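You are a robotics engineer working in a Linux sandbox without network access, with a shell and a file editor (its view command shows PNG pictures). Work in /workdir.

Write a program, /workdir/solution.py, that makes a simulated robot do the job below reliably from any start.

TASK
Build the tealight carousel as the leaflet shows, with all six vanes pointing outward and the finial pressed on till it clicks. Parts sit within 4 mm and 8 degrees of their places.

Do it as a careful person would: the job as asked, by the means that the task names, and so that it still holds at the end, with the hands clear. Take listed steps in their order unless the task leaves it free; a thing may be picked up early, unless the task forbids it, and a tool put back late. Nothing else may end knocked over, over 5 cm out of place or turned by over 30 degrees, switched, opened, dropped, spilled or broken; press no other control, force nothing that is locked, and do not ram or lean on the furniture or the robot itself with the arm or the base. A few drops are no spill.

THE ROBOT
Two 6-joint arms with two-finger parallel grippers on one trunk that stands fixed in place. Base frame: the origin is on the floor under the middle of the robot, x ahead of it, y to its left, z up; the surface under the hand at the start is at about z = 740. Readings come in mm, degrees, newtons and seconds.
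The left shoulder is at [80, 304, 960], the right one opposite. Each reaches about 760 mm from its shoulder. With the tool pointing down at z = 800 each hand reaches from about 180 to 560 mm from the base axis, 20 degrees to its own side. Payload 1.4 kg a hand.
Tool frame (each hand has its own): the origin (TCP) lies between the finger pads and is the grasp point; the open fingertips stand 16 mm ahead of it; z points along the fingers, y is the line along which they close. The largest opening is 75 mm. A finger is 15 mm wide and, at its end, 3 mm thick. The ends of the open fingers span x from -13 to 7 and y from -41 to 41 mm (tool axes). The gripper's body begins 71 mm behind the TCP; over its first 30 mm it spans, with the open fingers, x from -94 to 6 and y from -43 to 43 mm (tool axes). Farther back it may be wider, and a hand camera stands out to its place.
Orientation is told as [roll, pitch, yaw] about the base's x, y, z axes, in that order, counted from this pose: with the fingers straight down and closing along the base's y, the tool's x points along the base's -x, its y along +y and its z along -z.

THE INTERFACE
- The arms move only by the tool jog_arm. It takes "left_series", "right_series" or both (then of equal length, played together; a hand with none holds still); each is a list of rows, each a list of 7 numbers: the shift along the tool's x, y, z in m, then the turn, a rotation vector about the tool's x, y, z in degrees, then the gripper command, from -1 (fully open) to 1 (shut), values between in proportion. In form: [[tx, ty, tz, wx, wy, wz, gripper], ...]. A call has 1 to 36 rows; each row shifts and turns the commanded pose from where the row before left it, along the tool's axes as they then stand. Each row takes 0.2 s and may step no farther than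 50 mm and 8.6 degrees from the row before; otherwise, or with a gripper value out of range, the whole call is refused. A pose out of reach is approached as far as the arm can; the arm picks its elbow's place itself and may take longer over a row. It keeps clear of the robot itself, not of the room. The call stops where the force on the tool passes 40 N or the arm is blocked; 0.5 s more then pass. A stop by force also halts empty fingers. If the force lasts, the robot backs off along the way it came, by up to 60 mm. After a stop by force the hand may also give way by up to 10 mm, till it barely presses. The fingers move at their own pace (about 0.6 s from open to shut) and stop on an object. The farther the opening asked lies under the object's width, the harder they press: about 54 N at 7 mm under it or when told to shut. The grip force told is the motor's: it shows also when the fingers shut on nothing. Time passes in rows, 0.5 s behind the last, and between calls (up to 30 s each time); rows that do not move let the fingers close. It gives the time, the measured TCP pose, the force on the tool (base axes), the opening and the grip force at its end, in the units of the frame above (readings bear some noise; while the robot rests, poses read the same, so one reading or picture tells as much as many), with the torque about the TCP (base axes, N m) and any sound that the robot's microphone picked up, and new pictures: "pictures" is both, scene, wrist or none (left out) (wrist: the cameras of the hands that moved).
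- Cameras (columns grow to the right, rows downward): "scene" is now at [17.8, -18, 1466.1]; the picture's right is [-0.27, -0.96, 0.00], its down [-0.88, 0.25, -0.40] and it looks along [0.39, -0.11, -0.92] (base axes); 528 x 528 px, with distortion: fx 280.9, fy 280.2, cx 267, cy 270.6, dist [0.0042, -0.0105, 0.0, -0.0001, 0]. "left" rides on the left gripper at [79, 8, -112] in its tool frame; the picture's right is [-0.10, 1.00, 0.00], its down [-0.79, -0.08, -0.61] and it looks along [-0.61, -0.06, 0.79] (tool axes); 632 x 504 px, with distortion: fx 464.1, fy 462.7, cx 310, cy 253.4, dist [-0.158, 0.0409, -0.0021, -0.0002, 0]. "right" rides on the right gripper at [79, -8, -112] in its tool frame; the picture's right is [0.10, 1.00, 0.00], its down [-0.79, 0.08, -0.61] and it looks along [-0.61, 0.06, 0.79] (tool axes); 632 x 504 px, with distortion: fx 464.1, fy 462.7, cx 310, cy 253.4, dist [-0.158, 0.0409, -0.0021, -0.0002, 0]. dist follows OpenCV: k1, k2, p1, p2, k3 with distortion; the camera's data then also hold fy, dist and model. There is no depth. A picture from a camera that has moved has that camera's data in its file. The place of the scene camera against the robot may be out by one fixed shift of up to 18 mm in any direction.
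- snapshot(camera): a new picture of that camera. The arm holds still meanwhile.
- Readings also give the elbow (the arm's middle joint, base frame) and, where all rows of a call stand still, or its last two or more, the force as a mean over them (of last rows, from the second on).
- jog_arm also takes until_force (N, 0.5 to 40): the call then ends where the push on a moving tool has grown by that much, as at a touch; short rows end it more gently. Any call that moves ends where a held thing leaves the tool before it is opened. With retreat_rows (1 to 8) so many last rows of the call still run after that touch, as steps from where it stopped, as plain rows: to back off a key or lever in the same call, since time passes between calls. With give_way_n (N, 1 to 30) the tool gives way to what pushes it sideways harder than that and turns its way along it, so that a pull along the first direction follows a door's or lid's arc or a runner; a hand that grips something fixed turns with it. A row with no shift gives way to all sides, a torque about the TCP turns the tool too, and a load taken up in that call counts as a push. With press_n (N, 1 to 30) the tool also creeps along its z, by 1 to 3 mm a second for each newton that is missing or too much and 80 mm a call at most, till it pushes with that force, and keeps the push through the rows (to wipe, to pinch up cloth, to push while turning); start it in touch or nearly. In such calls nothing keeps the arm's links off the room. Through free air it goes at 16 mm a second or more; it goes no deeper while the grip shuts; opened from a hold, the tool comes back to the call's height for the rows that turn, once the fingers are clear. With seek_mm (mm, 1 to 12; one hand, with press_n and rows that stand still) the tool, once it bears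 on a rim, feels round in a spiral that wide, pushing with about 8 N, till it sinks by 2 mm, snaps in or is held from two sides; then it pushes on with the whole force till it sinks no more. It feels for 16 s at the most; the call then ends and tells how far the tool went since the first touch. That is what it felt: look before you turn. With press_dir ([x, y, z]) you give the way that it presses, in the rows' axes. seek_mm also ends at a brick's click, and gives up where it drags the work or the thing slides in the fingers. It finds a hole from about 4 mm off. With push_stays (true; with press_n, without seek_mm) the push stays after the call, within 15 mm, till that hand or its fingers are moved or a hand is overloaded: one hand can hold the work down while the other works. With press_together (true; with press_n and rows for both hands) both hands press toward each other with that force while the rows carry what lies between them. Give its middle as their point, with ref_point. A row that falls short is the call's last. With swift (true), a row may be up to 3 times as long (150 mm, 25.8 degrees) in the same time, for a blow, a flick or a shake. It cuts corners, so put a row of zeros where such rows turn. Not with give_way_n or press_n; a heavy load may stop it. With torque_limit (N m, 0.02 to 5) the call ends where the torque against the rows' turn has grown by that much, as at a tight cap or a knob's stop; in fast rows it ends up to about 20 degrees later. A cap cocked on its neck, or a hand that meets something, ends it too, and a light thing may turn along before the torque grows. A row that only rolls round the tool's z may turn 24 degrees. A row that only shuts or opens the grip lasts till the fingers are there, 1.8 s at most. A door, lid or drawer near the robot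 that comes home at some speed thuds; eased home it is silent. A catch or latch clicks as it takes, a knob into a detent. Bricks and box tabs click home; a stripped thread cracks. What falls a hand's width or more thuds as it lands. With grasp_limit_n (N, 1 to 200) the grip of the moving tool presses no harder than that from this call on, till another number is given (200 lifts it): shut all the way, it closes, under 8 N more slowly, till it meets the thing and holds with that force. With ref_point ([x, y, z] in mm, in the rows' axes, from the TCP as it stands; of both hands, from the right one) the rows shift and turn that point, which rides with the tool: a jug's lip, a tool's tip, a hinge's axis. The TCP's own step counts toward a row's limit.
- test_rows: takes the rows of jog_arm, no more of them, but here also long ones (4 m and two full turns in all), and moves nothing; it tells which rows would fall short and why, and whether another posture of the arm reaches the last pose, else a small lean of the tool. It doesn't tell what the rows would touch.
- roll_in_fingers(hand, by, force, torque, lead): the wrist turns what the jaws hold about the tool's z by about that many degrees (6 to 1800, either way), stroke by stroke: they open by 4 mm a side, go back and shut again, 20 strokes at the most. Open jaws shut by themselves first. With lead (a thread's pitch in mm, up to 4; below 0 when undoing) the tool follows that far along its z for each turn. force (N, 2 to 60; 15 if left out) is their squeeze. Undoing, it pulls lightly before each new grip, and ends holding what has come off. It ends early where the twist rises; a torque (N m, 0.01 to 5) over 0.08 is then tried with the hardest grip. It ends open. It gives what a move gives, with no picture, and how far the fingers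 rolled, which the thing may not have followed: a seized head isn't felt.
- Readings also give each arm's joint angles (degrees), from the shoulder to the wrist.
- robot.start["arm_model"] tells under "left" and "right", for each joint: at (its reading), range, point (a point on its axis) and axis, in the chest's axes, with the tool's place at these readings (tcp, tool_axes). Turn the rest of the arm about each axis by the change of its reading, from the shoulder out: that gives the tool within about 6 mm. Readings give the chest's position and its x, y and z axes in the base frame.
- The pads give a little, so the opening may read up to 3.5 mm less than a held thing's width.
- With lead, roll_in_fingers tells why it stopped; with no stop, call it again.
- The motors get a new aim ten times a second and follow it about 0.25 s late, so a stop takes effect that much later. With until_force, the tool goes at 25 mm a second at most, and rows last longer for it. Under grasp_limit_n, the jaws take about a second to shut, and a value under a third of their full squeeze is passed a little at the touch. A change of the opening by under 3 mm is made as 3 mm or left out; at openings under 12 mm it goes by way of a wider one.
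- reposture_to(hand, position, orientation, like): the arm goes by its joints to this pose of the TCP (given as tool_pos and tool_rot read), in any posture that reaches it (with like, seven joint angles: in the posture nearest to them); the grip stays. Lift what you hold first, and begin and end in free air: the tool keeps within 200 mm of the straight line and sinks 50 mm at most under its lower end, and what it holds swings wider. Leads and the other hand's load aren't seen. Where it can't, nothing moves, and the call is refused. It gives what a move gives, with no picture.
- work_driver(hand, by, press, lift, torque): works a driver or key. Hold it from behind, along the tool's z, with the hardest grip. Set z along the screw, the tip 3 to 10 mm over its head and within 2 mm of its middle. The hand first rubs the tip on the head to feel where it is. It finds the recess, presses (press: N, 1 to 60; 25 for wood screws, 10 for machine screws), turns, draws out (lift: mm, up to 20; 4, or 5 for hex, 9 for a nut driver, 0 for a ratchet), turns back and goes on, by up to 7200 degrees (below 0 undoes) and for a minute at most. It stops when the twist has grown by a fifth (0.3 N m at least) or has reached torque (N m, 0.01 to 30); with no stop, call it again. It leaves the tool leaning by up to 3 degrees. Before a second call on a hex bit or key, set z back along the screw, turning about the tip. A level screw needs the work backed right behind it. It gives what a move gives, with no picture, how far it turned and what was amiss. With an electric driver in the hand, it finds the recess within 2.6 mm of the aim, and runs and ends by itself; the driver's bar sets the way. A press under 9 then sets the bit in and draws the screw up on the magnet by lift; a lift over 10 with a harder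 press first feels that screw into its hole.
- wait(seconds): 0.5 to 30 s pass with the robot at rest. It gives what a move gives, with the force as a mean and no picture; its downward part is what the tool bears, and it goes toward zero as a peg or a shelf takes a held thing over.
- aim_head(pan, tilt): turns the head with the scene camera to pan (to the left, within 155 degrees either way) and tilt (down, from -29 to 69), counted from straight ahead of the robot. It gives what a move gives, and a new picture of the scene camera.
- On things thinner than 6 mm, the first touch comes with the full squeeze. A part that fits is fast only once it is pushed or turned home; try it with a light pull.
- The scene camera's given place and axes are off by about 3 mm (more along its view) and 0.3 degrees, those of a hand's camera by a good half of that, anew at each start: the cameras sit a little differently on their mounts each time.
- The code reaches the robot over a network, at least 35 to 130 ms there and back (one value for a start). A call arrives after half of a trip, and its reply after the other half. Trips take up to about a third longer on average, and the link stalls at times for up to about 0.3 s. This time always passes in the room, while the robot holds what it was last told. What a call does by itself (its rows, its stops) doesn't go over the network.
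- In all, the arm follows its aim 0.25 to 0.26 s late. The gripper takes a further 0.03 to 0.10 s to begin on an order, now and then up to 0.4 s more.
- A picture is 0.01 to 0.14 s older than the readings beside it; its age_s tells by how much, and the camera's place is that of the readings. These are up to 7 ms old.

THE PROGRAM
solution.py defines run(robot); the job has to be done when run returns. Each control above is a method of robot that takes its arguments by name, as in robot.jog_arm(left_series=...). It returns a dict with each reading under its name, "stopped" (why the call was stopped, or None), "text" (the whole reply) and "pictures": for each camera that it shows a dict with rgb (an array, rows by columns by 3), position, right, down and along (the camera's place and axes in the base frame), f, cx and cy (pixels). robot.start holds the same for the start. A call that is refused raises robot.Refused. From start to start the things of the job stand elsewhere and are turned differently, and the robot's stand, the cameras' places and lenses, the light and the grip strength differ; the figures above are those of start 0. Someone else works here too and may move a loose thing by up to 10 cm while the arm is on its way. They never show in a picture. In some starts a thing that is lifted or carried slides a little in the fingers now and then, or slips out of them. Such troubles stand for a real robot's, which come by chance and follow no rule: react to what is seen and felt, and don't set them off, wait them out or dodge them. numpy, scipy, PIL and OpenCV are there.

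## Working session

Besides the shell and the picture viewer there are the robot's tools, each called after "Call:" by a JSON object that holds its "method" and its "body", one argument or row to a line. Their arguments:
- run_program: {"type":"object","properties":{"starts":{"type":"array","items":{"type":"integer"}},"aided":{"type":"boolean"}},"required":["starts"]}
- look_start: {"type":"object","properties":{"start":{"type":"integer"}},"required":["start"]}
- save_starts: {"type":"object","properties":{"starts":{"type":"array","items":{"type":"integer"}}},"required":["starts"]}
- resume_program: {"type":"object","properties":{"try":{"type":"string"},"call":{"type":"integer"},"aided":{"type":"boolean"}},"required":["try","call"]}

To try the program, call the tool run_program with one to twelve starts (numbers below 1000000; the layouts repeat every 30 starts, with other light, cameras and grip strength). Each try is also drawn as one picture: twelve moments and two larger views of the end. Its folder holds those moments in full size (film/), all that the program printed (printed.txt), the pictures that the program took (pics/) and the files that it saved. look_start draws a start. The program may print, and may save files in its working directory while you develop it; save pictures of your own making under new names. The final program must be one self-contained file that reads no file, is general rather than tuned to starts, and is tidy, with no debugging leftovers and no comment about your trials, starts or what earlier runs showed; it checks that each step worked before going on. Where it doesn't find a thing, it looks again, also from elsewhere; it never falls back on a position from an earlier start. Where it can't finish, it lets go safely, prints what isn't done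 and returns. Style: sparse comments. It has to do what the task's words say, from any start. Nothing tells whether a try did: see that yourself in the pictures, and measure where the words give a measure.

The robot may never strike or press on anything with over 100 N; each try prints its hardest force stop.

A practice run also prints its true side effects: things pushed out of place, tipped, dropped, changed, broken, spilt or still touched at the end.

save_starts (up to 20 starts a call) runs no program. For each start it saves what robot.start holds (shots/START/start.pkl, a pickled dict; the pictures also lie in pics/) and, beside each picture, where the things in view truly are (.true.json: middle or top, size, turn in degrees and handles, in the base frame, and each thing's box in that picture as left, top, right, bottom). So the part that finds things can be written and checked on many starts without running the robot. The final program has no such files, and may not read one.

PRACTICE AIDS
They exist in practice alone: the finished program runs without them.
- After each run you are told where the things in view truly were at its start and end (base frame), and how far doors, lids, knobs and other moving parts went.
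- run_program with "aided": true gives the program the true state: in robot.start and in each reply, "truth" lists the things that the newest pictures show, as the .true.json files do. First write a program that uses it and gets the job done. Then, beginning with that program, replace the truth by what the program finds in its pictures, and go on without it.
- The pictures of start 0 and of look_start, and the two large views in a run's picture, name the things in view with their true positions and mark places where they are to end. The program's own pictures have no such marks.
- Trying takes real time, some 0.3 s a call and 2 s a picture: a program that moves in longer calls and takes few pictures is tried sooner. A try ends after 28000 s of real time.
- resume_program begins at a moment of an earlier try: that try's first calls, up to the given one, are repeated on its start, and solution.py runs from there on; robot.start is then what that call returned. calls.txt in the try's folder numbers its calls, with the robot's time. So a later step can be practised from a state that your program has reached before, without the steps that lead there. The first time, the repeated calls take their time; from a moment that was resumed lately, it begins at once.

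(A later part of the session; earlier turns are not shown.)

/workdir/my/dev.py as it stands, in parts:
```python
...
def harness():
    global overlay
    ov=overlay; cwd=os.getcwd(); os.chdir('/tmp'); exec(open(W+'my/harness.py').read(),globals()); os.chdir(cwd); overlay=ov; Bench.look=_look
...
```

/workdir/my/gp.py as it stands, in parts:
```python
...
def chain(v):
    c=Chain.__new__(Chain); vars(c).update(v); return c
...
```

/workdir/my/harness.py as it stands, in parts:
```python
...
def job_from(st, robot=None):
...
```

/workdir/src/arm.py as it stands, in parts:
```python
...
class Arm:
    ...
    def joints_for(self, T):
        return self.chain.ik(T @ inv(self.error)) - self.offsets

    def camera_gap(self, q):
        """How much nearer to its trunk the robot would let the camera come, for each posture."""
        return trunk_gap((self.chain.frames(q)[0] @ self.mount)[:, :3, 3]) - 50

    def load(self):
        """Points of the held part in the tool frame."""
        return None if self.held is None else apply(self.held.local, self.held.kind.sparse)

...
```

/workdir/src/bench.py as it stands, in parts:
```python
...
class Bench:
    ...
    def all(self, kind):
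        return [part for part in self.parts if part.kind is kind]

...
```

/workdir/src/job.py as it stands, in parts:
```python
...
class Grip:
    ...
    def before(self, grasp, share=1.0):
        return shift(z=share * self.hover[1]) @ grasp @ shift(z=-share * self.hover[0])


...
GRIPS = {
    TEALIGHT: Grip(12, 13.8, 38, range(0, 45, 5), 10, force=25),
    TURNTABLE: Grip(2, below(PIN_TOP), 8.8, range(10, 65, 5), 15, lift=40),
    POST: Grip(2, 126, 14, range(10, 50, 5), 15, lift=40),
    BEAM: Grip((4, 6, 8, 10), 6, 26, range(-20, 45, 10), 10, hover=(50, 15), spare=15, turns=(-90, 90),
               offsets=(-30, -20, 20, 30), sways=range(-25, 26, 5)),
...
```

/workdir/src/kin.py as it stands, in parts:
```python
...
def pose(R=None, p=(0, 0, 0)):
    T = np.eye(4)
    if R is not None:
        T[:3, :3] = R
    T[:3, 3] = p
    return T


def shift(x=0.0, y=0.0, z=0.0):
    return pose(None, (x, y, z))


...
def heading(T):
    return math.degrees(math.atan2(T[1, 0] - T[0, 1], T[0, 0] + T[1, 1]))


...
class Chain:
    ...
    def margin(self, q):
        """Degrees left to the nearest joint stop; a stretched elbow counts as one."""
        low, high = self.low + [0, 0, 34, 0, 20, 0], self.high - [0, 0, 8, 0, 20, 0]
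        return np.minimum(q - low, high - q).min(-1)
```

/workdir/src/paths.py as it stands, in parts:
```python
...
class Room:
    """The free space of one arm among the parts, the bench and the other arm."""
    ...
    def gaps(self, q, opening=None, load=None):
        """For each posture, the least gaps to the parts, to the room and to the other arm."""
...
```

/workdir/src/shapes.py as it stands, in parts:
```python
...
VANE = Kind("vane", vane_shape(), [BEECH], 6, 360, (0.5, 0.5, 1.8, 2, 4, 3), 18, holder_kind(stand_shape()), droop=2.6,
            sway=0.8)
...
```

Call:
{"method": "run_program", "body": {
  "starts": [200,201,202,203,204,205,206,207,208,209,210,211]
}}

```text
start 200: the program ran to its end; ended at 1861 s after 728 calls; force stops 0; side effects: none; picture: runs/047_start200/film.png
truly, at the start (base frame, mm): carousel base middle [411.0, -176.0, 763.0], turned -90.0 degrees; tree turntable middle [431.0, 154.0, 871.0], turned -90.0 degrees; tealight middle [271.0, -12.0, 757.0], turned -90.0 degrees; tealight middle [271.0, 60.0, 757.0], turned -90.0 degrees; tealight middle [343.0, -12.0, 757.0], turned -90.0 degrees; tealight middle [343.0, 60.0, 757.0], turned -90.0 degrees; turned post middle [276.0, 133.0, 836.0], turned -90.0 degrees; turned post middle [276.0, 193.0, 836.0], turned -90.0 degrees; top beam middle [537.0, -436.0, 765.0], turned -90.0 degrees; spoked hub middle [461.0, 19.0, 767.0], turned -80.0 degrees; fan vane middle [298.0, -357.0, 769.0], turned 0.0 degrees; fan vane middle [298.0, -437.0, 769.0], turned 0.0 degrees; fan vane middle [299.0, -517.0, 769.0], turned 0.0 degrees; fan vane middle [423.0, -356.0, 769.0], turned 0.0 degrees; fan vane middle [423.0, -436.0, 769.0], turned 0.0 degrees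; fan vane middle [424.0, -516.0, 769.0], turned 0.0 degrees
truly, at the end (base frame, mm): carousel base middle [412.0, -176.0, 763.0], turned -90.0 degrees; tree turntable middle [412.0, -177.0, 876.0], turned -94.0 degrees; tealight middle [478.0, -121.0, 779.0], turned -117.0 degrees; tealight middle [345.0, -120.0, 779.0], turned -76.0 degrees; tealight middle [477.0, -233.0, 779.0], turned -127.0 degrees; tealight middle [346.0, -232.0, 779.0], turned -110.0 degrees; turned post middle [412.0, -257.0, 841.0], turned -149.0 degrees; turned post middle [412.0, -97.0, 841.0], turned -131.0 degrees; top beam middle [412.0, -177.0, 917.0], turned -90.0 degrees; spoked hub middle [412.0, -177.0, 967.0], turned -17.0 degrees; fan vane middle [482.0, -197.0, 968.0], turned -17.0 degrees; fan vane middle [298.0, -437.0, 769.0], turned 0.0 degrees; fan vane middle [429.0, -247.0, 967.0], turned -77.0 degrees; fan vane middle [395.0, -106.0, 968.0], turned 103.0 degrees; fan vane middle [343.0, -156.0, 966.0], turned 163.0 degrees; fan vane middle [359.0, -227.0, 966.0], turned -137.0 degrees
Stopped: the vane can't be reached
Not done: vane: 5 of 6 in place; finial: 0 of 1 in place

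start 201: the program ran to its end; ended at 1406 s after 585 calls; force stops 0; side effects: none; picture: runs/047_start201/film.png
truly, at the start (base frame, mm): carousel base middle [470.0, -196.0, 763.0], turned -88.0 degrees; tree turntable middle [480.0, 135.0, 871.0], turned -88.0 degrees; tealight middle [325.0, -35.0, 757.0], turned -88.0 degrees; tealight middle [323.0, 37.0, 757.0], turned -88.0 degrees; tealight middle [397.0, -33.0, 757.0], turned -88.0 degrees; tealight middle [395.0, 39.0, 757.0], turned -88.0 degrees; turned post middle [326.0, 110.0, 836.0], turned -88.0 degrees; turned post middle [324.0, 170.0, 836.0], turned -88.0 degrees; top beam middle [602.0, -452.0, 765.0], turned -88.0 degrees; spoked hub middle [514.0, 1.0, 767.0], turned -78.0 degrees; fan vane middle [361.0, -379.0, 769.0], turned 2.0 degrees; fan vane middle [364.0, -459.0, 769.0], turned 2.0 degrees; fan vane middle [366.0, -539.0, 769.0], turned 2.0 degrees; fan vane middle [486.0, -375.0, 769.0], turned 2.0 degrees; fan vane middle [489.0, -455.0, 769.0], turned 2.0 degrees; fan vane middle [491.0, -535.0, 769.0], turned 2.0 degrees
truly, at the end (base frame, mm): carousel base middle [470.0, -196.0, 763.0], turned -88.0 degrees; tree turntable middle [469.0, -196.0, 876.0], turned -89.0 degrees; tealight middle [534.0, -138.0, 779.0], turned -117.0 degrees; tealight middle [402.0, -141.0, 779.0], turned -92.0 degrees; tealight middle [537.0, -249.0, 779.0], turned -115.0 degrees; tealight middle [406.0, -253.0, 779.0], turned -117.0 degrees; turned post middle [472.0, -276.0, 841.0], turned -146.0 degrees; turned post middle [468.0, -116.0, 841.0], turned -127.0 degrees; top beam middle [470.0, -196.0, 917.0], turned -88.0 degrees; spoked hub middle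 [470.0, -197.0, 967.0], turned -28.0 degrees; fan vane middle [472.0, -269.0, 967.0], turned -88.0 degrees; fan vane middle [533.0, -231.0, 967.0], turned -28.0 degrees; fan vane middle [532.0, -159.0, 967.0], turned 32.0 degrees; fan vane middle [468.0, -124.0, 967.0], turned 92.0 degrees; fan vane middle [406.0, -162.0, 967.0], turned 152.0 degrees; fan vane middle [408.0, -234.0, 967.0], turned -148.0 degrees
The carousel is built.

start 202: the program ran to its end; ended at 1595 s after 674 calls; force stops 0; side effects: none; picture: runs/047_start202/film.png
truly, at the start (base frame, mm): carousel base middle [516.0, -165.0, 763.0], turned -90.0 degrees; tree turntable middle [533.0, 165.0, 871.0], turned -90.0 degrees; tealight middle [375.0, -1.0, 757.0], turned -90.0 degrees; tealight middle [374.0, 71.0, 757.0], turned -90.0 degrees; tealight middle [447.0, -1.0, 757.0], turned -90.0 degrees; tealight middle [446.0, 71.0, 757.0], turned -90.0 degrees; turned post middle [378.0, 144.0, 836.0], turned -90.0 degrees; turned post middle [378.0, 204.0, 836.0], turned -90.0 degrees; top beam middle [643.0, -424.0, 765.0], turned -90.0 degrees; spoked hub middle [564.0, 30.0, 767.0], turned -80.0 degrees; fan vane middle [404.0, -346.0, 769.0], turned 0.0 degrees; fan vane middle [405.0, -426.0, 769.0], turned 0.0 degrees; fan vane middle [405.0, -506.0, 769.0], turned 0.0 degrees; fan vane middle [529.0, -345.0, 769.0], turned 0.0 degrees; fan vane middle [530.0, -425.0, 769.0], turned 0.0 degrees; fan vane middle [530.0, -505.0, 769.0], turned 0.0 degrees
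truly, at the end (base frame, mm): carousel base middle [516.0, -165.0, 763.0], turned -90.0 degrees; tree turntable middle [516.0, -165.0, 876.0], turned -90.0 degrees; tealight middle [451.0, -221.0, 779.0], turned -120.0 degrees; tealight middle [583.0, -108.0, 779.0], turned -118.0 degrees; tealight middle [583.0, -221.0, 779.0], turned -117.0 degrees; tealight middle [449.0, -110.0, 779.0], turned -109.0 degrees; turned post middle [517.0, -245.0, 841.0], turned -128.0 degrees; turned post middle [516.0, -85.0, 841.0], turned -116.0 degrees; top beam middle [517.0, -165.0, 917.0], turned -89.0 degrees; spoked hub middle [516.0, -165.0, 967.0], turned -30.0 degrees; fan vane middle [579.0, -201.0, 967.0], turned -30.0 degrees; fan vane middle [454.0, -202.0, 967.0], turned -150.0 degrees; fan vane middle [579.0, -129.0, 967.0], turned 30.0 degrees; fan vane middle [516.0, -93.0, 967.0], turned 90.0 degrees; fan vane middle [453.0, -130.0, 967.0], turned 150.0 degrees; fan vane middle [517.0, -238.0, 967.0], turned -90.0 degrees
The carousel is built.

start 203: the program ran to its end; ended at 1612 s after 672 calls; force stops 0; side effects: none; picture: runs/047_start203/film.png
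truly, at the start (base frame, mm): carousel base middle [469.0, -198.0, 763.0], turned -90.0 degrees; tree turntable middle [488.0, 132.0, 871.0], turned -90.0 degrees; tealight middle [329.0, -34.0, 757.0], turned -90.0 degrees; tealight middle [328.0, 38.0, 757.0], turned -90.0 degrees; tealight middle [401.0, -34.0, 757.0], turned -90.0 degrees; tealight middle [400.0, 38.0, 757.0], turned -90.0 degrees; turned post middle [333.0, 111.0, 836.0], turned -90.0 degrees; turned post middle [333.0, 171.0, 836.0], turned -90.0 degrees; top beam middle [596.0, -458.0, 765.0], turned -90.0 degrees; spoked hub middle [518.0, -3.0, 767.0], turned -80.0 degrees; fan vane middle [357.0, -379.0, 769.0], turned 0.0 degrees; fan vane middle [357.0, -459.0, 769.0], turned 0.0 degrees; fan vane middle [357.0, -539.0, 769.0], turned 0.0 degrees; fan vane middle [482.0, -378.0, 769.0], turned 0.0 degrees; fan vane middle [482.0, -458.0, 769.0], turned 0.0 degrees; fan vane middle [482.0, -538.0, 769.0], turned 0.0 degrees
truly, at the end (base frame, mm): carousel base middle [469.0, -198.0, 763.0], turned -90.0 degrees; tree turntable middle [469.0, -199.0, 876.0], turned -90.0 degrees; tealight middle [403.0, -143.0, 779.0], turned -99.0 degrees; tealight middle [403.0, -255.0, 779.0], turned -100.0 degrees; tealight middle [536.0, -142.0, 779.0], turned -116.0 degrees; tealight middle [536.0, -254.0, 779.0], turned -127.0 degrees; turned post middle [470.0, -278.0, 841.0], turned -155.0 degrees; turned post middle [469.0, -118.0, 841.0], turned -131.0 degrees; top beam middle [470.0, -199.0, 917.0], turned -90.0 degrees; spoked hub middle [469.0, -199.0, 967.0], turned -30.0 degrees; fan vane middle [470.0, -271.0, 967.0], turned -90.0 degrees; fan vane middle [532.0, -235.0, 967.0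], turned -30.0 degrees; fan vane middle [532.0, -162.0, 967.0], turned 30.0 degrees; fan vane middle [469.0, -126.0, 967.0], turned 90.0 degrees; fan vane middle [406.0, -163.0, 967.0], turned 150.0 degrees; fan vane middle [407.0, -236.0, 967.0], turned -150.0 degrees
The carousel is built.

start 204: the program ran to its end; ended at 1711 s after 702 calls; force stops 0; side effects: none; picture: runs/047_start204/film.png
truly, at the start (base frame, mm): carousel base middle [517.0, -179.0, 763.0], turned -90.0 degrees; tree turntable middle [537.0, 151.0, 871.0], turned -90.0 degrees; tealight middle [377.0, -14.0, 757.0], turned -90.0 degrees; tealight middle [377.0, 58.0, 757.0], turned -90.0 degrees; tealight middle [449.0, -14.0, 757.0], turned -90.0 degrees; tealight middle [449.0, 58.0, 757.0], turned -90.0 degrees; turned post middle [382.0, 131.0, 836.0], turned -90.0 degrees; turned post middle [382.0, 191.0, 836.0], turned -90.0 degrees; top beam middle [641.0, -439.0, 765.0], turned -90.0 degrees; spoked hub middle [567.0, 16.0, 767.0], turned -80.0 degrees; fan vane middle [403.0, -359.0, 769.0], turned 0.0 degrees; fan vane middle [403.0, -439.0, 769.0], turned 0.0 degrees; fan vane middle [403.0, -519.0, 769.0], turned 0.0 degrees; fan vane middle [528.0, -359.0, 769.0], turned 0.0 degrees; fan vane middle [528.0, -439.0, 769.0], turned 0.0 degrees; fan vane middle [528.0, -519.0, 769.0], turned 0.0 degrees
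truly, at the end (base frame, mm): carousel base middle [517.0, -179.0, 763.0], turned -90.0 degrees; tree turntable middle [517.0, -179.0, 876.0], turned -90.0 degrees; tealight middle [452.0, -235.0, 779.0], turned -119.0 degrees; tealight middle [584.0, -122.0, 779.0], turned -117.0 degrees; tealight middle [451.0, -122.0, 779.0], turned -107.0 degrees; tealight middle [583.0, -234.0, 779.0], turned -130.0 degrees; turned post middle [517.0, -259.0, 841.0], turned -136.0 degrees; turned post middle [517.0, -98.0, 841.0], turned -128.0 degrees; top beam middle [517.0, -179.0, 917.0], turned -90.0 degrees; spoked hub middle [518.0, -179.0, 967.0], turned -30.0 degrees; fan vane middle [518.0, -252.0, 967.0], turned -90.0 degrees; fan vane middle [455.0, -216.0, 967.0], turned -150.0 degrees; fan vane middle [580.0, -143.0, 967.0], turned 30.0 degrees; fan vane middle [517.0, -107.0, 967.0], turned 90.0 degrees; fan vane middle [455.0, -144.0, 967.0], turned 150.0 degrees; fan vane middle [581.0, -215.0, 967.0], turned -30.0 degrees
The carousel is built.

start 205: the program ran to its end; ended at 1954 s after 792 calls; force stops 0; side effects: none; picture: runs/047_start205/film.png
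truly, at the start (base frame, mm): carousel base middle [462.0, -210.0, 763.0], turned -91.0 degrees; tree turntable middle [487.0, 120.0, 871.0], turned -91.0 degrees; tealight middle [325.0, -43.0, 757.0], turned -91.0 degrees; tealight middle [326.0, 29.0, 757.0], turned -91.0 degrees; tealight middle [397.0, -44.0, 757.0], turned -91.0 degrees; tealight middle [398.0, 28.0, 757.0], turned -91.0 degrees; turned post middle [332.0, 102.0, 836.0], turned -91.0 degrees; turned post middle [332.0, 162.0, 836.0], turned -91.0 degrees; top beam middle [584.0, -472.0, 765.0], turned -91.0 degrees; spoked hub middle [515.0, -16.0, 767.0], turned -81.0 degrees; fan vane middle [346.0, -389.0, 769.0], turned -1.0 degrees; fan vane middle [345.0, -469.0, 769.0], turned -1.0 degrees; fan vane middle [344.0, -549.0, 769.0], turned -1.0 degrees; fan vane middle [471.0, -390.0, 769.0], turned -1.0 degrees; fan vane middle [470.0, -470.0, 769.0], turned -1.0 degrees; fan vane middle [469.0, -550.0, 769.0], turned -1.0 degrees
truly, at the end (base frame, mm): carousel base middle [463.0, -210.0, 763.0], turned -91.0 degrees; tree turntable middle [462.0, -210.0, 876.0], turned -92.0 degrees; tealight middle [529.0, -156.0, 779.0], turned -106.0 degrees; tealight middle [396.0, -266.0, 779.0], turned -100.0 degrees; tealight middle [397.0, -153.0, 779.0], turned -112.0 degrees; tealight middle [527.0, -267.0, 779.0], turned -122.0 degrees; turned post middle [462.0, -290.0, 841.0], turned -149.0 degrees; turned post middle [464.0, -130.0, 841.0], turned -128.0 degrees; top beam middle [463.0, -210.0, 917.0], turned -91.0 degrees; spoked hub middle [463.0, -210.0, 967.0], turned -31.0 degrees; fan vane middle [462.0, -282.0, 967.0], turned -91.0 degrees; fan vane middle [526.0, -174.0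, 967.0], turned 29.0 degrees; fan vane middle [525.0, -247.0, 967.0], turned -31.0 degrees; fan vane middle [464.0, -137.0, 967.0], turned 89.0 degrees; fan vane middle [400.0, -173.0, 967.0], turned 149.0 degrees; fan vane middle [399.0, -245.0, 967.0], turned -151.0 degrees
The carousel is built.

start 206: the program ran to its end; ended at 1510 s after 632 calls; force stops 0; side effects: none; picture: runs/047_start206/film.png
truly, at the start (base frame, mm): carousel base middle [457.0, -199.0, 763.0], turned -90.0 degrees; tree turntable middle [477.0, 131.0, 871.0], turned -90.0 degrees; tealight middle [317.0, -34.0, 757.0], turned -90.0 degrees; tealight middle [317.0, 38.0, 757.0], turned -90.0 degrees; tealight middle [389.0, -34.0, 757.0], turned -90.0 degrees; tealight middle [389.0, 38.0, 757.0], turned -90.0 degrees; turned post middle [322.0, 111.0, 836.0], turned -90.0 degrees; turned post middle [322.0, 171.0, 836.0], turned -90.0 degrees; top beam middle [581.0, -459.0, 765.0], turned -90.0 degrees; spoked hub middle [507.0, -4.0, 767.0], turned -80.0 degrees; fan vane middle [343.0, -379.0, 769.0], turned 0.0 degrees; fan vane middle [343.0, -459.0, 769.0], turned 0.0 degrees; fan vane middle [343.0, -539.0, 769.0], turned 0.0 degrees; fan vane middle [468.0, -379.0, 769.0], turned 0.0 degrees; fan vane middle [468.0, -459.0, 769.0], turned 0.0 degrees; fan vane middle [468.0, -539.0, 769.0], turned 0.0 degrees
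truly, at the end (base frame, mm): carousel base middle [457.0, -199.0, 763.0], turned -90.0 degrees; tree turntable middle [456.0, -199.0, 876.0], turned -92.0 degrees; tealight middle [392.0, -255.0, 779.0], turned -121.0 degrees; tealight middle [391.0, -142.0, 779.0], turned -88.0 degrees; tealight middle [522.0, -254.0, 779.0], turned -120.0 degrees; tealight middle [523.0, -144.0, 779.0], turned -110.0 degrees; turned post middle [457.0, -279.0, 841.0], turned -144.0 degrees; turned post middle [457.0, -119.0, 841.0], turned -132.0 degrees; top beam middle [457.0, -199.0, 917.0], turned -90.0 degrees; spoked hub middle [457.0, -199.0, 967.0], turned -30.0 degrees; fan vane middle [457.0, -272.0, 967.0], turned -90.0 degrees; fan vane middle [519.0, -236.0, 967.0], turned -30.0 degrees; fan vane middle [520.0, -163.0, 967.0], turned 30.0 degrees; fan vane middle [457.0, -127.0, 967.0], turned 90.0 degrees; fan vane middle [394.0, -163.0, 967.0], turned 150.0 degrees; fan vane middle [394.0, -235.0, 967.0], turned -150.0 degrees
The carousel is built.

start 207: the program ran to its end; ended at 1401 s after 602 calls; force stops 0; side effects: none; picture: runs/047_start207/film.png
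truly, at the start (base frame, mm): carousel base middle [460.0, -205.0, 763.0], turned -90.0 degrees; tree turntable middle [480.0, 125.0, 871.0], turned -90.0 degrees; tealight middle [320.0, -40.0, 757.0], turned -90.0 degrees; tealight middle [320.0, 32.0, 757.0], turned -90.0 degrees; tealight middle [392.0, -40.0, 757.0], turned -90.0 degrees; tealight middle [392.0, 32.0, 757.0], turned -90.0 degrees; turned post middle [325.0, 105.0, 836.0], turned -90.0 degrees; turned post middle [325.0, 165.0, 836.0], turned -90.0 degrees; top beam middle [585.0, -465.0, 765.0], turned -90.0 degrees; spoked hub middle [510.0, -10.0, 767.0], turned -80.0 degrees; fan vane middle [346.0, -385.0, 769.0], turned 0.0 degrees; fan vane middle [346.0, -465.0, 769.0], turned 0.0 degrees; fan vane middle [346.0, -545.0, 769.0], turned 0.0 degrees; fan vane middle [471.0, -385.0, 769.0], turned 0.0 degrees; fan vane middle [471.0, -465.0, 769.0], turned 0.0 degrees; fan vane middle [471.0, -545.0, 769.0], turned 0.0 degrees
truly, at the end (base frame, mm): carousel base middle [460.0, -205.0, 763.0], turned -90.0 degrees; tree turntable middle [460.0, -206.0, 876.0], turned -91.0 degrees; tealight middle [394.0, -262.0, 779.0], turned -121.0 degrees; tealight middle [394.0, -149.0, 779.0], turned -78.0 degrees; tealight middle [526.0, -261.0, 779.0], turned -119.0 degrees; tealight middle [526.0, -150.0, 779.0], turned -124.0 degrees; turned post middle [460.0, -285.0, 841.0], turned -144.0 degrees; turned post middle [460.0, -125.0, 841.0], turned -126.0 degrees; top beam middle [460.0, -206.0, 917.0], turned -90.0 degrees; spoked hub middle [460.0, -206.0, 967.0], turned -30.0 degrees; fan vane middle [461.0, -278.0, 967.0], turned -90.0 degrees; fan vane middle [523.0, -242.0, 967.0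], turned -30.0 degrees; fan vane middle [523.0, -169.0, 967.0], turned 30.0 degrees; fan vane middle [460.0, -133.0, 967.0], turned 90.0 degrees; fan vane middle [398.0, -169.0, 967.0], turned 150.0 degrees; fan vane middle [398.0, -242.0, 967.0], turned -150.0 degrees
The carousel is built.

start 208: the program ran to its end; ended at 1658 s after 694 calls; force stops 0; side effects: none; picture: runs/047_start208/film.png
truly, at the start (base frame, mm): carousel base middle [467.0, -171.0, 763.0], turned -90.0 degrees; tree turntable middle [488.0, 159.0, 871.0], turned -90.0 degrees; tealight middle [328.0, -5.0, 757.0], turned -90.0 degrees; tealight middle [328.0, 67.0, 757.0], turned -90.0 degrees; tealight middle [400.0, -5.0, 757.0], turned -90.0 degrees; tealight middle [400.0, 67.0, 757.0], turned -90.0 degrees; turned post middle [333.0, 140.0, 836.0], turned -90.0 degrees; turned post middle [334.0, 200.0, 836.0], turned -90.0 degrees; top beam middle [590.0, -431.0, 765.0], turned -90.0 degrees; spoked hub middle [518.0, 24.0, 767.0], turned -80.0 degrees; fan vane middle [352.0, -350.0, 769.0], turned 0.0 degrees; fan vane middle [352.0, -430.0, 769.0], turned 0.0 degrees; fan vane middle [352.0, -510.0, 769.0], turned 0.0 degrees; fan vane middle [477.0, -351.0, 769.0], turned 0.0 degrees; fan vane middle [477.0, -431.0, 769.0], turned 0.0 degrees; fan vane middle [477.0, -511.0, 769.0], turned 0.0 degrees
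truly, at the end (base frame, mm): carousel base middle [467.0, -171.0, 763.0], turned -90.0 degrees; tree turntable middle [467.0, -171.0, 876.0], turned -89.0 degrees; tealight middle [533.0, -228.0, 779.0], turned -121.0 degrees; tealight middle [400.0, -227.0, 779.0], turned -88.0 degrees; tealight middle [534.0, -115.0, 779.0], turned -114.0 degrees; tealight middle [402.0, -114.0, 779.0], turned -117.0 degrees; turned post middle [467.0, -251.0, 841.0], turned -141.0 degrees; turned post middle [468.0, -90.0, 841.0], turned -112.0 degrees; top beam middle [468.0, -171.0, 917.0], turned -90.0 degrees; spoked hub middle [468.0, -171.0, 967.0], turned -31.0 degrees; fan vane middle [467.0, -244.0, 967.0], turned -91.0 degrees; fan vane middle [530.0, -208.0, 967.0], turned -31.0 degrees; fan vane middle [531.0, -136.0, 967.0], turned 29.0 degrees; fan vane middle [468.0, -99.0, 967.0], turned 89.0 degrees; fan vane middle [405.0, -135.0, 967.0], turned 149.0 degrees; fan vane middle [404.0, -207.0, 967.0], turned -151.0 degrees
The carousel is built.

start 209: the program ran to its end; ended at 1470 s after 622 calls; force stops 0; side effects: none; picture: runs/047_start209/film.png
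truly, at the start (base frame, mm): carousel base middle [460.0, -205.0, 763.0], turned -90.0 degrees; tree turntable middle [480.0, 125.0, 871.0], turned -90.0 degrees; tealight middle [320.0, -40.0, 757.0], turned -90.0 degrees; tealight middle [320.0, 32.0, 757.0], turned -90.0 degrees; tealight middle [392.0, -40.0, 757.0], turned -90.0 degrees; tealight middle [392.0, 32.0, 757.0], turned -90.0 degrees; turned post middle [325.0, 105.0, 836.0], turned -90.0 degrees; turned post middle [325.0, 165.0, 836.0], turned -90.0 degrees; top beam middle [585.0, -465.0, 765.0], turned -90.0 degrees; spoked hub middle [510.0, -10.0, 767.0], turned -80.0 degrees; fan vane middle [346.0, -385.0, 769.0], turned 0.0 degrees; fan vane middle [346.0, -465.0, 769.0], turned 0.0 degrees; fan vane middle [346.0, -545.0, 769.0], turned 0.0 degrees; fan vane middle [471.0, -385.0, 769.0], turned 0.0 degrees; fan vane middle [471.0, -465.0, 769.0], turned 0.0 degrees; fan vane middle [471.0, -545.0, 769.0], turned 0.0 degrees
truly, at the end (base frame, mm): carousel base middle [460.0, -205.0, 763.0], turned -90.0 degrees; tree turntable middle [460.0, -205.0, 876.0], turned -92.0 degrees; tealight middle [527.0, -148.0, 779.0], turned -116.0 degrees; tealight middle [394.0, -149.0, 779.0], turned -89.0 degrees; tealight middle [525.0, -262.0, 779.0], turned -118.0 degrees; tealight middle [395.0, -260.0, 779.0], turned -139.0 degrees; turned post middle [460.0, -285.0, 841.0], turned -139.0 degrees; turned post middle [460.0, -125.0, 841.0], turned -127.0 degrees; top beam middle [461.0, -205.0, 917.0], turned -90.0 degrees; spoked hub middle [460.0, -205.0, 967.0], turned -30.0 degrees; fan vane middle [460.0, -278.0, 967.0], turned -90.0 degrees; fan vane middle [523.0, -242.0, 967.0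], turned -30.0 degrees; fan vane middle [524.0, -169.0, 967.0], turned 30.0 degrees; fan vane middle [460.0, -133.0, 967.0], turned 90.0 degrees; fan vane middle [398.0, -169.0, 967.0], turned 150.0 degrees; fan vane middle [398.0, -241.0, 967.0], turned -150.0 degrees
The carousel is built.

start 210: the program ran to its end; ended at 1547 s after 644 calls; force stops 0; side effects: none; picture: runs/047_start210/film.png
truly, at the start (base frame, mm): carousel base middle [479.0, -201.0, 763.0], turned -87.0 degrees; tree turntable middle [482.0, 130.0, 871.0], turned -87.0 degrees; tealight middle [330.0, -43.0, 757.0], turned -87.0 degrees; tealight middle [327.0, 28.0, 757.0], turned -87.0 degrees; tealight middle [402.0, -40.0, 757.0], turned -87.0 degrees; tealight middle [398.0, 32.0, 757.0], turned -87.0 degrees; turned post middle [328.0, 102.0, 836.0], turned -87.0 degrees; turned post middle [325.0, 161.0, 836.0], turned -87.0 degrees; top beam middle [617.0, -454.0, 765.0], turned -87.0 degrees; spoked hub middle [519.0, -4.0, 767.0], turned -77.0 degrees; fan vane middle [375.0, -387.0, 769.0], turned 3.0 degrees; fan vane middle [379.0, -467.0, 769.0], turned 3.0 degrees; fan vane middle [383.0, -546.0, 769.0], turned 3.0 degrees; fan vane middle [499.0, -380.0, 769.0], turned 3.0 degrees; fan vane middle [504.0, -460.0, 769.0], turned 3.0 degrees; fan vane middle [508.0, -540.0, 769.0], turned 3.0 degrees
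truly, at the end (base frame, mm): carousel base middle [479.0, -201.0, 763.0], turned -87.0 degrees; tree turntable middle [478.0, -201.0, 876.0], turned -87.0 degrees; tealight middle [541.0, -142.0, 779.0], turned -115.0 degrees; tealight middle [410.0, -149.0, 779.0], turned -87.0 degrees; tealight middle [548.0, -254.0, 779.0], turned -115.0 degrees; tealight middle [416.0, -260.0, 779.0], turned -95.0 degrees; turned post middle [483.0, -281.0, 841.0], turned -134.0 degrees; turned post middle [475.0, -121.0, 841.0], turned -116.0 degrees; top beam middle [479.0, -201.0, 917.0], turned -87.0 degrees; spoked hub middle [479.0, -202.0, 967.0], turned -27.0 degrees; fan vane middle [418.0, -241.0, 967.0], turned -147.0 degrees; fan vane middle [482.0, -274.0, 967.0], turned -87.0 degrees; fan vane middle [540.0, -162.0, 967.0], turned 33.0 degrees; fan vane middle [475.0, -129.0, 967.0], turned 93.0 degrees; fan vane middle [414.0, -168.0, 967.0], turned 153.0 degrees; fan vane middle [543.0, -235.0, 967.0], turned -27.0 degrees
The carousel is built.

start 211: the program ran to its end; ended at 1489 s after 618 calls; force stops 0; side effects: none; picture: runs/047_start211/film.png
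truly, at the start (base frame, mm): carousel base middle [466.0, -201.0, 763.0], turned -91.0 degrees; tree turntable middle [491.0, 129.0, 871.0], turned -91.0 degrees; tealight middle [329.0, -34.0, 757.0], turned -91.0 degrees; tealight middle [330.0, 38.0, 757.0], turned -91.0 degrees; tealight middle [401.0, -35.0, 757.0], turned -91.0 degrees; tealight middle [402.0, 37.0, 757.0], turned -91.0 degrees; turned post middle [336.0, 111.0, 836.0], turned -91.0 degrees; turned post middle [337.0, 171.0, 836.0], turned -91.0 degrees; top beam middle [587.0, -463.0, 765.0], turned -91.0 degrees; spoked hub middle [519.0, -7.0, 767.0], turned -81.0 degrees; fan vane middle [349.0, -379.0, 769.0], turned -1.0 degrees; fan vane middle [348.0, -459.0, 769.0], turned -1.0 degrees; fan vane middle [347.0, -539.0, 769.0], turned -1.0 degrees; fan vane middle [474.0, -381.0, 769.0], turned -1.0 degrees; fan vane middle [473.0, -461.0, 769.0], turned -1.0 degrees; fan vane middle [472.0, -541.0, 769.0], turned -1.0 degrees
truly, at the end (base frame, mm): carousel base middle [466.0, -201.0, 763.0], turned -91.0 degrees; tree turntable middle [466.0, -201.0, 876.0], turned -91.0 degrees; tealight middle [531.0, -259.0, 779.0], turned -120.0 degrees; tealight middle [400.0, -256.0, 779.0], turned -94.0 degrees; tealight middle [534.0, -147.0, 779.0], turned -124.0 degrees; tealight middle [400.0, -144.0, 779.0], turned -100.0 degrees; turned post middle [465.0, -281.0, 841.0], turned -143.0 degrees; turned post middle [468.0, -121.0, 841.0], turned -135.0 degrees; top beam middle [467.0, -201.0, 917.0], turned -91.0 degrees; spoked hub middle [466.0, -201.0, 967.0], turned -31.0 degrees; fan vane middle [465.0, -274.0, 967.0], turned -91.0 degrees; fan vane middle [528.0, -238.0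, 967.0], turned -31.0 degrees; fan vane middle [529.0, -166.0, 967.0], turned 29.0 degrees; fan vane middle [466.0, -129.0, 967.0], turned 89.0 degrees; fan vane middle [403.0, -164.0, 967.0], turned 149.0 degrees; fan vane middle [403.0, -237.0, 967.0], turned -151.0 degrees
The carousel is built.
```

```bash
cd /workdir && ls runs/047_start200 && tail -30 runs/047_start200/calls.txt | cut -c1-200; ls runs | grep -E "start(20|50|80|110)$"
```

```text
calls.txt
film
film.png
pics
printed.txt
solution.py
699 1781.2 s jog_arm
700 1785.2 s jog_arm
701 1785.2 s snapshot
702 1792.3 s jog_arm
703 1804.5 s jog_arm
704 1810.4 s jog_arm
705 1810.5 s snapshot
706 1810.6 s snapshot
707 1816.3 s jog_arm
708 1816.4 s snapshot
709 1816.5 s snapshot
710 1821.5 s jog_arm
711 1821.6 s snapshot
712 1821.7 s snapshot
713 1826.1 s jog_arm
714 1826.2 s snapshot
715 1826.3 s snapshot
716 1835.8 s jog_arm
717 1838.2 s jog_arm
718 1838.3 s snapshot
719 1838.4 s snapshot
720 1842.3 s jog_arm
721 1842.4 s snapshot
722 1842.5 s snapshot
723 1845.2 s jog_arm
724 1848.6 s jog_arm
725 1848.7 s snapshot
726 1848.8 s snapshot
727 1856.2 s jog_arm
728 1860.7 s jog_arm
007_start50
021_start50
022_start50
023_start50
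024_start50
025_start50
027_start20
028_start20
028_start50
028_start80
031_start50
039_start20
042_start20
043_start110
045_start110
```

View /workdir/runs/047_start200/film.png

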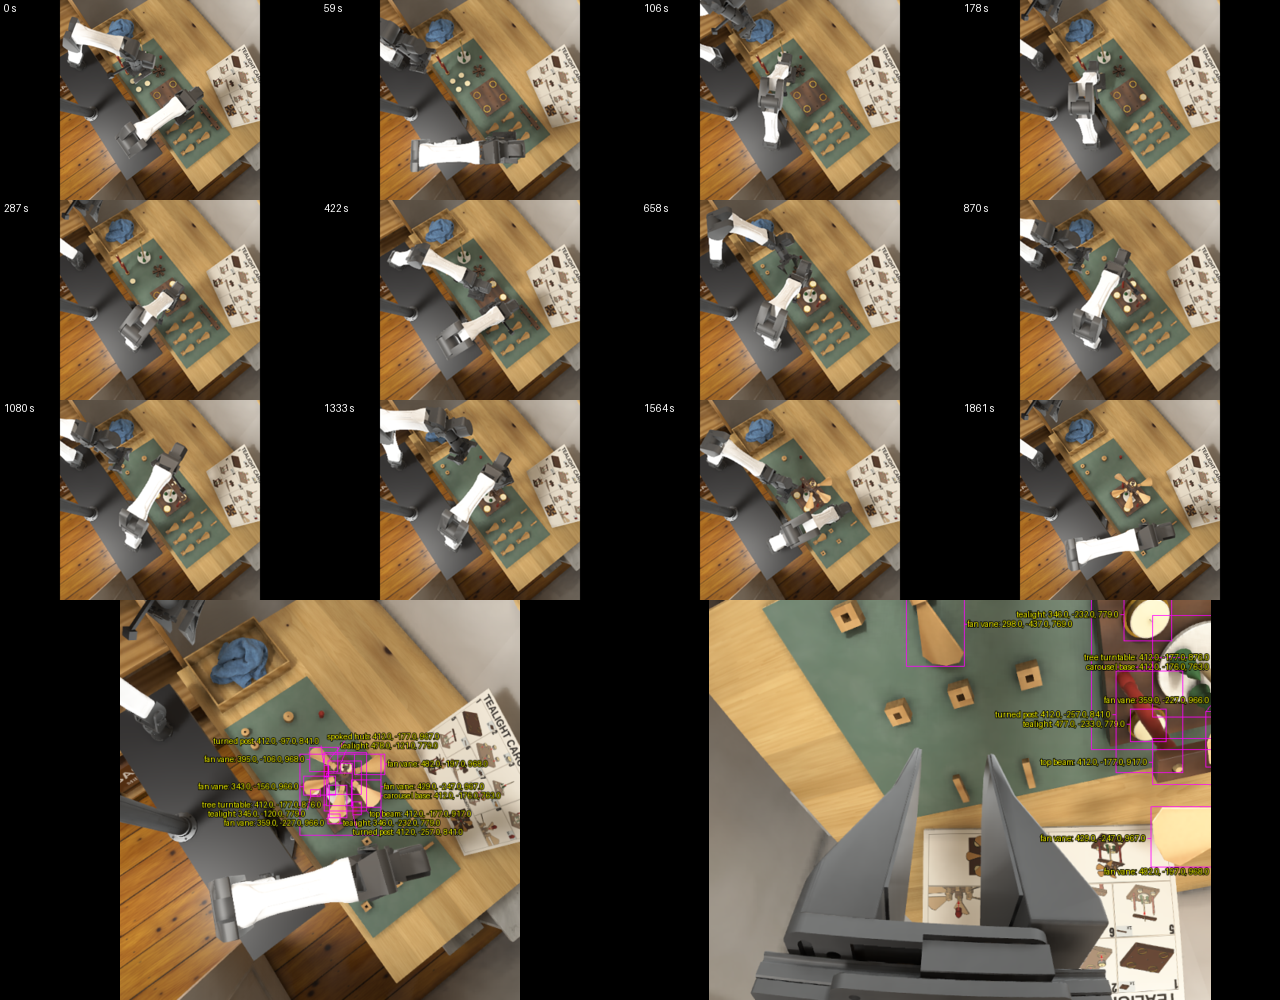

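```bash
cd /workdir && for r in 042_start20 043_start110 045_start110 039_start20; do echo $r; grep -E "GRASP vane|TROUBLE|AGAIN|FAILED" runs/$r/out.txt | cut -c1-120; ls runs/$r/state_* | tr '\n' ' ' | sed 's#runs/[^ ]*state_##g'; echo; done; sed -n 60,140p my/dev.py
```

```text
042_start20
FAILED hub the hub doesn't go home
 TROUBLE the post is not where it was [248 t=622]
 TROUBLE the post can't be reached [251 t=632]
 TROUBLE the post can't be reached [251 t=632]
 TROUBLE the post can't be reached [251 t=632]
 TROUBLE the post can't be reached [251 t=632]
 TROUBLE the post can't be reached [251 t=632]
 TROUBLE the post can't be reached [251 t=632]
 TROUBLE the post can't be reached [251 t=632]
 TROUBLE the post can't be reached [251 t=632]
FAILED post the post can't be reached
207.pkl 248.pkl 251.pkl 77.pkl 
043_start110
 GRASP vane right 25.0 0.25 [380 t=926]
 GRASP vane right 25.0 0.07 [413 t=995]
 GRASP vane right 25.0 0.09 [449 t=1075]
 GRASP vane right 5.0 0.44 [484 t=1155]
 GRASP vane right 20.0 0.58 [513 t=1217]
 GRASP vane right 0.0 0.53 [555 t=1314]
 GRASP vane right 20.0 0.66 [583 t=1379]
 GRASP vane right 0.0 -1.14 [628 t=1481]
 TROUBLE the right arm was stopped: out of reach [649 t=1535]
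 TROUBLE the right arm was stopped: out of reach [663 t=1564]
 TROUBLE the right arm was stopped: out of reach [704 t=1655]
 TROUBLE the right arm was stopped: out of reach [717 t=1680]
 TROUBLE the right arm was stopped: out of reach [730 t=1703]
 TROUBLE the left arm was stopped: out of reach [734 t=1713]
 TROUBLE the right arm was stopped: out of reach [738 t=1716]
 TROUBLE the right arm was stopped: out of reach [742 t=1719]
 TROUBLE the right arm was stopped: out of reach [745 t=1720]
FAILED vanes the right arm was stopped: out of reach
121.pkl 152.pkl 183.pkl 213.pkl 245.pkl 347.pkl 380.pkl 413.pkl 449.pkl 484.pkl 513.pkl 555.pkl 583.pkl 62.pkl 628.pkl 649.pkl 663.pkl 704.pkl 717.pkl 730.pkl 734.pkl 738.pkl 742.pkl 745.pkl 92.pkl 
045_start110
 TROUBLE the tealight is not where it was [111 t=281]
 GRASP vane right 25.0 0.44 [348 t=836]
 GRASP vane right 25.0 -0.26 [386 t=920]
 GRASP vane right 25.0 -0.69 [426 t=995]
 GRASP vane right 5.0 0.88 [469 t=1102]
 GRASP vane right 20.0 0.55 [497 t=1163]
 GRASP vane right 5.0 0.33 [535 t=1251]
 GRASP vane right 20.0 0.38 [564 t=1318]
 GRASP vane right 5.0 -0.12 [605 t=1456]
 GRASP vane right 20.0 0.75 [633 t=1512]
106.pkl 111.pkl 148.pkl 177.pkl 207.pkl 239.pkl 307.pkl 348.pkl 386.pkl 426.pkl 44.pkl 469.pkl 497.pkl 535.pkl 564.pkl 605.pkl 633.pkl 669.pkl 711.pkl 75.pkl 
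039_start20
143.pkl 
                    H+=J.T@(J*w[:,None]); g+=J.T@(miss*w)
            for t in f.ties:
                miss,J=f.tie_rows(t,idx); H[:m,:m]+=J.T@J; g[:m]+=J.T@miss
            A=np.linalg.inv(H[:m,:m]); B=H[m:,:m]
            HH+=H[m:,m:]-B@A@B.T; gg+=g[m:]-B@A@g[:m]
        d=np.linalg.solve(HH,gg); sd=np.sqrt(np.diag(np.linalg.inv(HH)))
        for k,x in zip(keys,d): dims[k]+=float(np.clip(x,-1,1))
    if verbose: print(' '.join(f'{k}={dims[k]:.2f}({s:.2f})' for k,s in zip(keys,sd)))
    return dims
_logs={}
def getlog(run):
    if run not in _logs: _logs[run]=pickle.load(open(W+f'runs/{run}/log.pkl','rb'))
    return _logs[run]
def logged(run,k):
    L=getlog(run); e=L[k]; r=e[-1]; side=e[1]
    pic=Picture(r['pictures'][side]); T=read_pose(r,side); return pic,T,inv(T)@pic.read,r[side+'_opening']
def rectify(pic,cam,T,xs,zs,res=8):
    """view of the vertical plane through the axis of T, facing the camera"""
    eye=apply(inv(T),cam[:3,3]); u=unit([-eye[1],eye[0],0])
    X,Z=np.meshgrid(np.arange(xs[0],xs[1],1/res),np.arange(zs[1],zs[0],-1/res))
    P=X[...,None]*u+Z[...,None]*np.array([0,0,1.]); uv,_=pic.project(apply(inv(cam)@T,P))
    im=cv2.remap(pic.rgb[:,:,::-1].copy(),uv[...,0].astype(np.float32),uv[...,1].astype(np.float32),cv2.INTER_CUBIC)
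    for z in range(int(np.ceil(zs[0]/10))*10,int(zs[1]),10):
        y=int((zs[1]-z)*res); cv2.line(im,(0,y),(14,y),(255,255,0),1); cv2.putText(im,str(z),(14,y+4),0,0.4,(255,255,0),1)
    for x in range(int(np.ceil(xs[0]/5))*5,int(xs[1]),5):
        c=int((x-xs[0])*res); cv2.line(im,(c,0),(c,10 if x else 25),(255,255,0),1)
    return im
def harness():
    global overlay
    ov=overlay; cwd=os.getcwd(); os.chdir('/tmp'); exec(open(W+'my/harness.py').read(),globals()); os.chdir(cwd); overlay=ov; Bench.look=_look
def load_look(run,n):
    st=pickle.load(open(W+f'runs/{run}/look_{n}.pkl','rb')); job=job_from(st); pics={}
    for side,d in st['pictures'].items():
        p=Picture.__new__(Picture); vars(p).update(d); p.rgb=cv2.imdecode(d['png'],1); p.soft=cv2.GaussianBlur(p.rgb.astype(np.float32),(0,0),0.7); p.gradients=p.paints=None
        pics[job.arms[side=='right']]=p
    return job,dict(arms=list(pics),pictures=pics,unsure=[job.bench.parts[k] for k in st['unsure']],focus=[job.bench.parts[k] for k in st.get('focus',[])])
def around(fit,view,pt,half):
    uv=view[0].project(apply(inv(fit.camera(view)),np.array([pt])))[0][0]; return (uv[0]-half,uv[1]-half,uv[0]+half,uv[1]+half)
```

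```bash
cd /workdir && cat > my/near.py <<'EOF'
exec(open('/workdir/my/dev.py').read()); harness()
for run,n in (('045_start110',469),('043_start110',484)):
    job=job_from(pickle.load(open(W+f'runs/{run}/state_{n}.pkl','rb'))); b=job.bench; arm=job.arms[1]
    print(run,'height',b.height,'offsets',arm.offsets,'foot',arm.chain.foot, 'low',arm.chain.low,'high',arm.chain.high)
    for v in b.all(VANE):
        if not v.loose: continue
        print('vane',v.pose[:3,3],heading(v.pose))
        grip=GRIPS[VANE]; grasps=v.pose@grip.poses
        picks=np.array([grasps,shift(z=grip.lift)@grasps,grip.before(grasps)])
        q=arm.joints_for(picks).reshape(3,-1,6); room=Room(b,arm,[v],alone=True)
        for k in range(4):
            print('  lean',5*k,'margin',arm.chain.margin(q[:,k]),'cam',arm.camera_gap(q[:,k]),'gaps',room.gaps(q[:,k],grip.opening)[:,:2].min(0),'q',q[2,k].round(0))
EOF
python3 my/near.py
```

```text
045_start110 height 749.3052049936947 offsets [-0.15  1.15 -0.84  1.52  1.09 -0.95] foot [  60.1 -300.   919.2] low [-100.  -88.    2.  -88.    2. -118.] high [100. 118. 175.  88. 178. 118.]
vane [ 263.67 -359.54  767.39] 0.8812086781888407
  lean 0 margin [31.02 34.51 36.94] cam [27.76 64.06 83.12] gaps [10.73 24.98] q [-13.   5. 130.  45.  89. -13.]
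  lean 5 margin [26.19 30.02 32.33] cam [16.84 54.25 73.33] gaps [10.41 16.84] q [-14.   0. 135.  41.  88. -14.]
  lean 10 margin [21.39 25.54 27.74] cam [ 5.96 44.34 63.44] gaps [10.12  5.96] q [-15.  -5. 139.  36.  86. -15.]
  lean 15 margin [16.62 21.06 23.18] cam [-4.72 34.39 53.5 ] gaps [ 9.89 -4.72] q [-17. -10. 144.  32.  85. -16.]
vane [ 263.8  -439.28  767.39] -0.12514064271667552
  lean 0 margin [38.5  41.78 42.02] cam [28.56 64.82 83.89] gaps [10.73 25.  ] q [-29.  11. 123.  46.  90. -28.]
  lean 5 margin [33.95 37.49 39.65] cam [17.67 55.05 74.13] gaps [10.41 17.67] q [-31.   7. 127.  42.  87. -30.]
  lean 10 margin [29.5  33.27 35.3 ] cam [ 6.83 45.19 64.28] gaps [10.12  6.83] q [-32.   3. 132.  37.  84. -31.]
  lean 15 margin [25.15 29.11 31.02] cam [-3.83 35.29 54.4 ] gaps [ 9.89 -3.83] q [-35.  -1. 136.  33.  81. -33.]
vane [ 264.22 -519.73  767.36] 0.16213482043909375
  lean 0 margin [50.97 43.33 39.05] cam [29.72 65.97 85.02] gaps [10.73 24.95] q [-41.  20. 111.  49.  90. -40.]
  lean 5 margin [46.74 47.63 43.28] cam [18.84 56.21 75.29] gaps [10.41 18.84] q [-43.  17. 115.  45.  87. -42.]
  lean 10 margin [42.67 46.07 47.38] cam [ 8.   46.35 65.45] gaps [10.12  8.  ] q [-45.  13. 119.  41.  83. -44.]
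  lean 15 margin [38.78 42.28 43.99] cam [-2.69 36.46 55.58] gaps [ 9.89 -2.69] q [-47.  10. 123.  37.  79. -46.]
043_start110 height 749.8218233885858 offsets [-0.02  1.18 -0.97  1.63  1.09 -0.83] foot [  60.1 -300.   919.2] low [-100.  -88.    2.  -88.    2. -118.] high [100. 118. 175.  88. 178. 118.]
vane [ 264.17 -518.58  768.02] 0.3999234406775641
  lean 0 margin [49.7  44.41 40.11] cam [29.49 65.87 84.95] gaps [10.73 24.77] q [-40.  19. 112.  48.  91. -40.]
  lean 5 margin [45.47 48.72 44.35] cam [18.7  56.18 75.27] gaps [10.41 18.7 ] q [-42.  16. 116.  44.  87. -42.]
  lean 10 margin [41.4  44.84 46.67] cam [ 7.96 46.4  65.51] gaps [10.12  7.96] q [-44.  12. 120.  40.  84. -44.]
  lean 15 margin [37.51 41.05 42.73] cam [-2.6  36.58 55.71] gaps [ 9.89 -2.6 ] q [-47.   9. 124.  36.  80. -46.]
vane [ 263.36 -358.09  768.07] 0.7792799446162894
  lean 0 margin [30.88 34.4  36.84] cam [27.85 64.24 83.32] gaps [10.73 25.14] q [-13.   5. 130.  45.  89. -13.]
  lean 5 margin [26.06 29.92 32.24] cam [17.01 54.48 73.58] gaps [10.41 17.01] q [-14.   0. 135.  41.  88. -14.]
  lean 10 margin [21.26 25.43 27.66] cam [ 6.22 44.63 63.74] gaps [10.12  6.22] q [-15.  -5. 139.  36.  86. -15.]
  lean 15 margin [16.48 20.96 23.09] cam [-4.35 34.74 53.86] gaps [ 9.89 -4.35] q [-17. -10. 144.  32.  85. -16.]
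vane [ 263.69 -438.17  767.8 ] 0.08784121588518204
  lean 0 margin [38.23 41.53 42.08] cam [28.29 64.63 83.71] gaps [10.73 24.9 ] q [-29.  11. 123.  46.  90. -28.]
  lean 5 margin [33.69 37.25 39.42] cam [17.47 54.91 74.  ] gaps [10.41 17.47] q [-30.   7. 128.  42.  87. -30.]
  lean 10 margin [29.25 33.04 35.08] cam [ 6.7  45.09 64.2 ] gaps [10.12  6.7 ] q [-32.   2. 132.  37.  84. -31.]
  lean 15 margin [24.9  28.89 30.81] cam [-3.87 35.25 54.37] gaps [ 9.89 -3.87] q [-34.  -2. 136.  33.  81. -33.]
```

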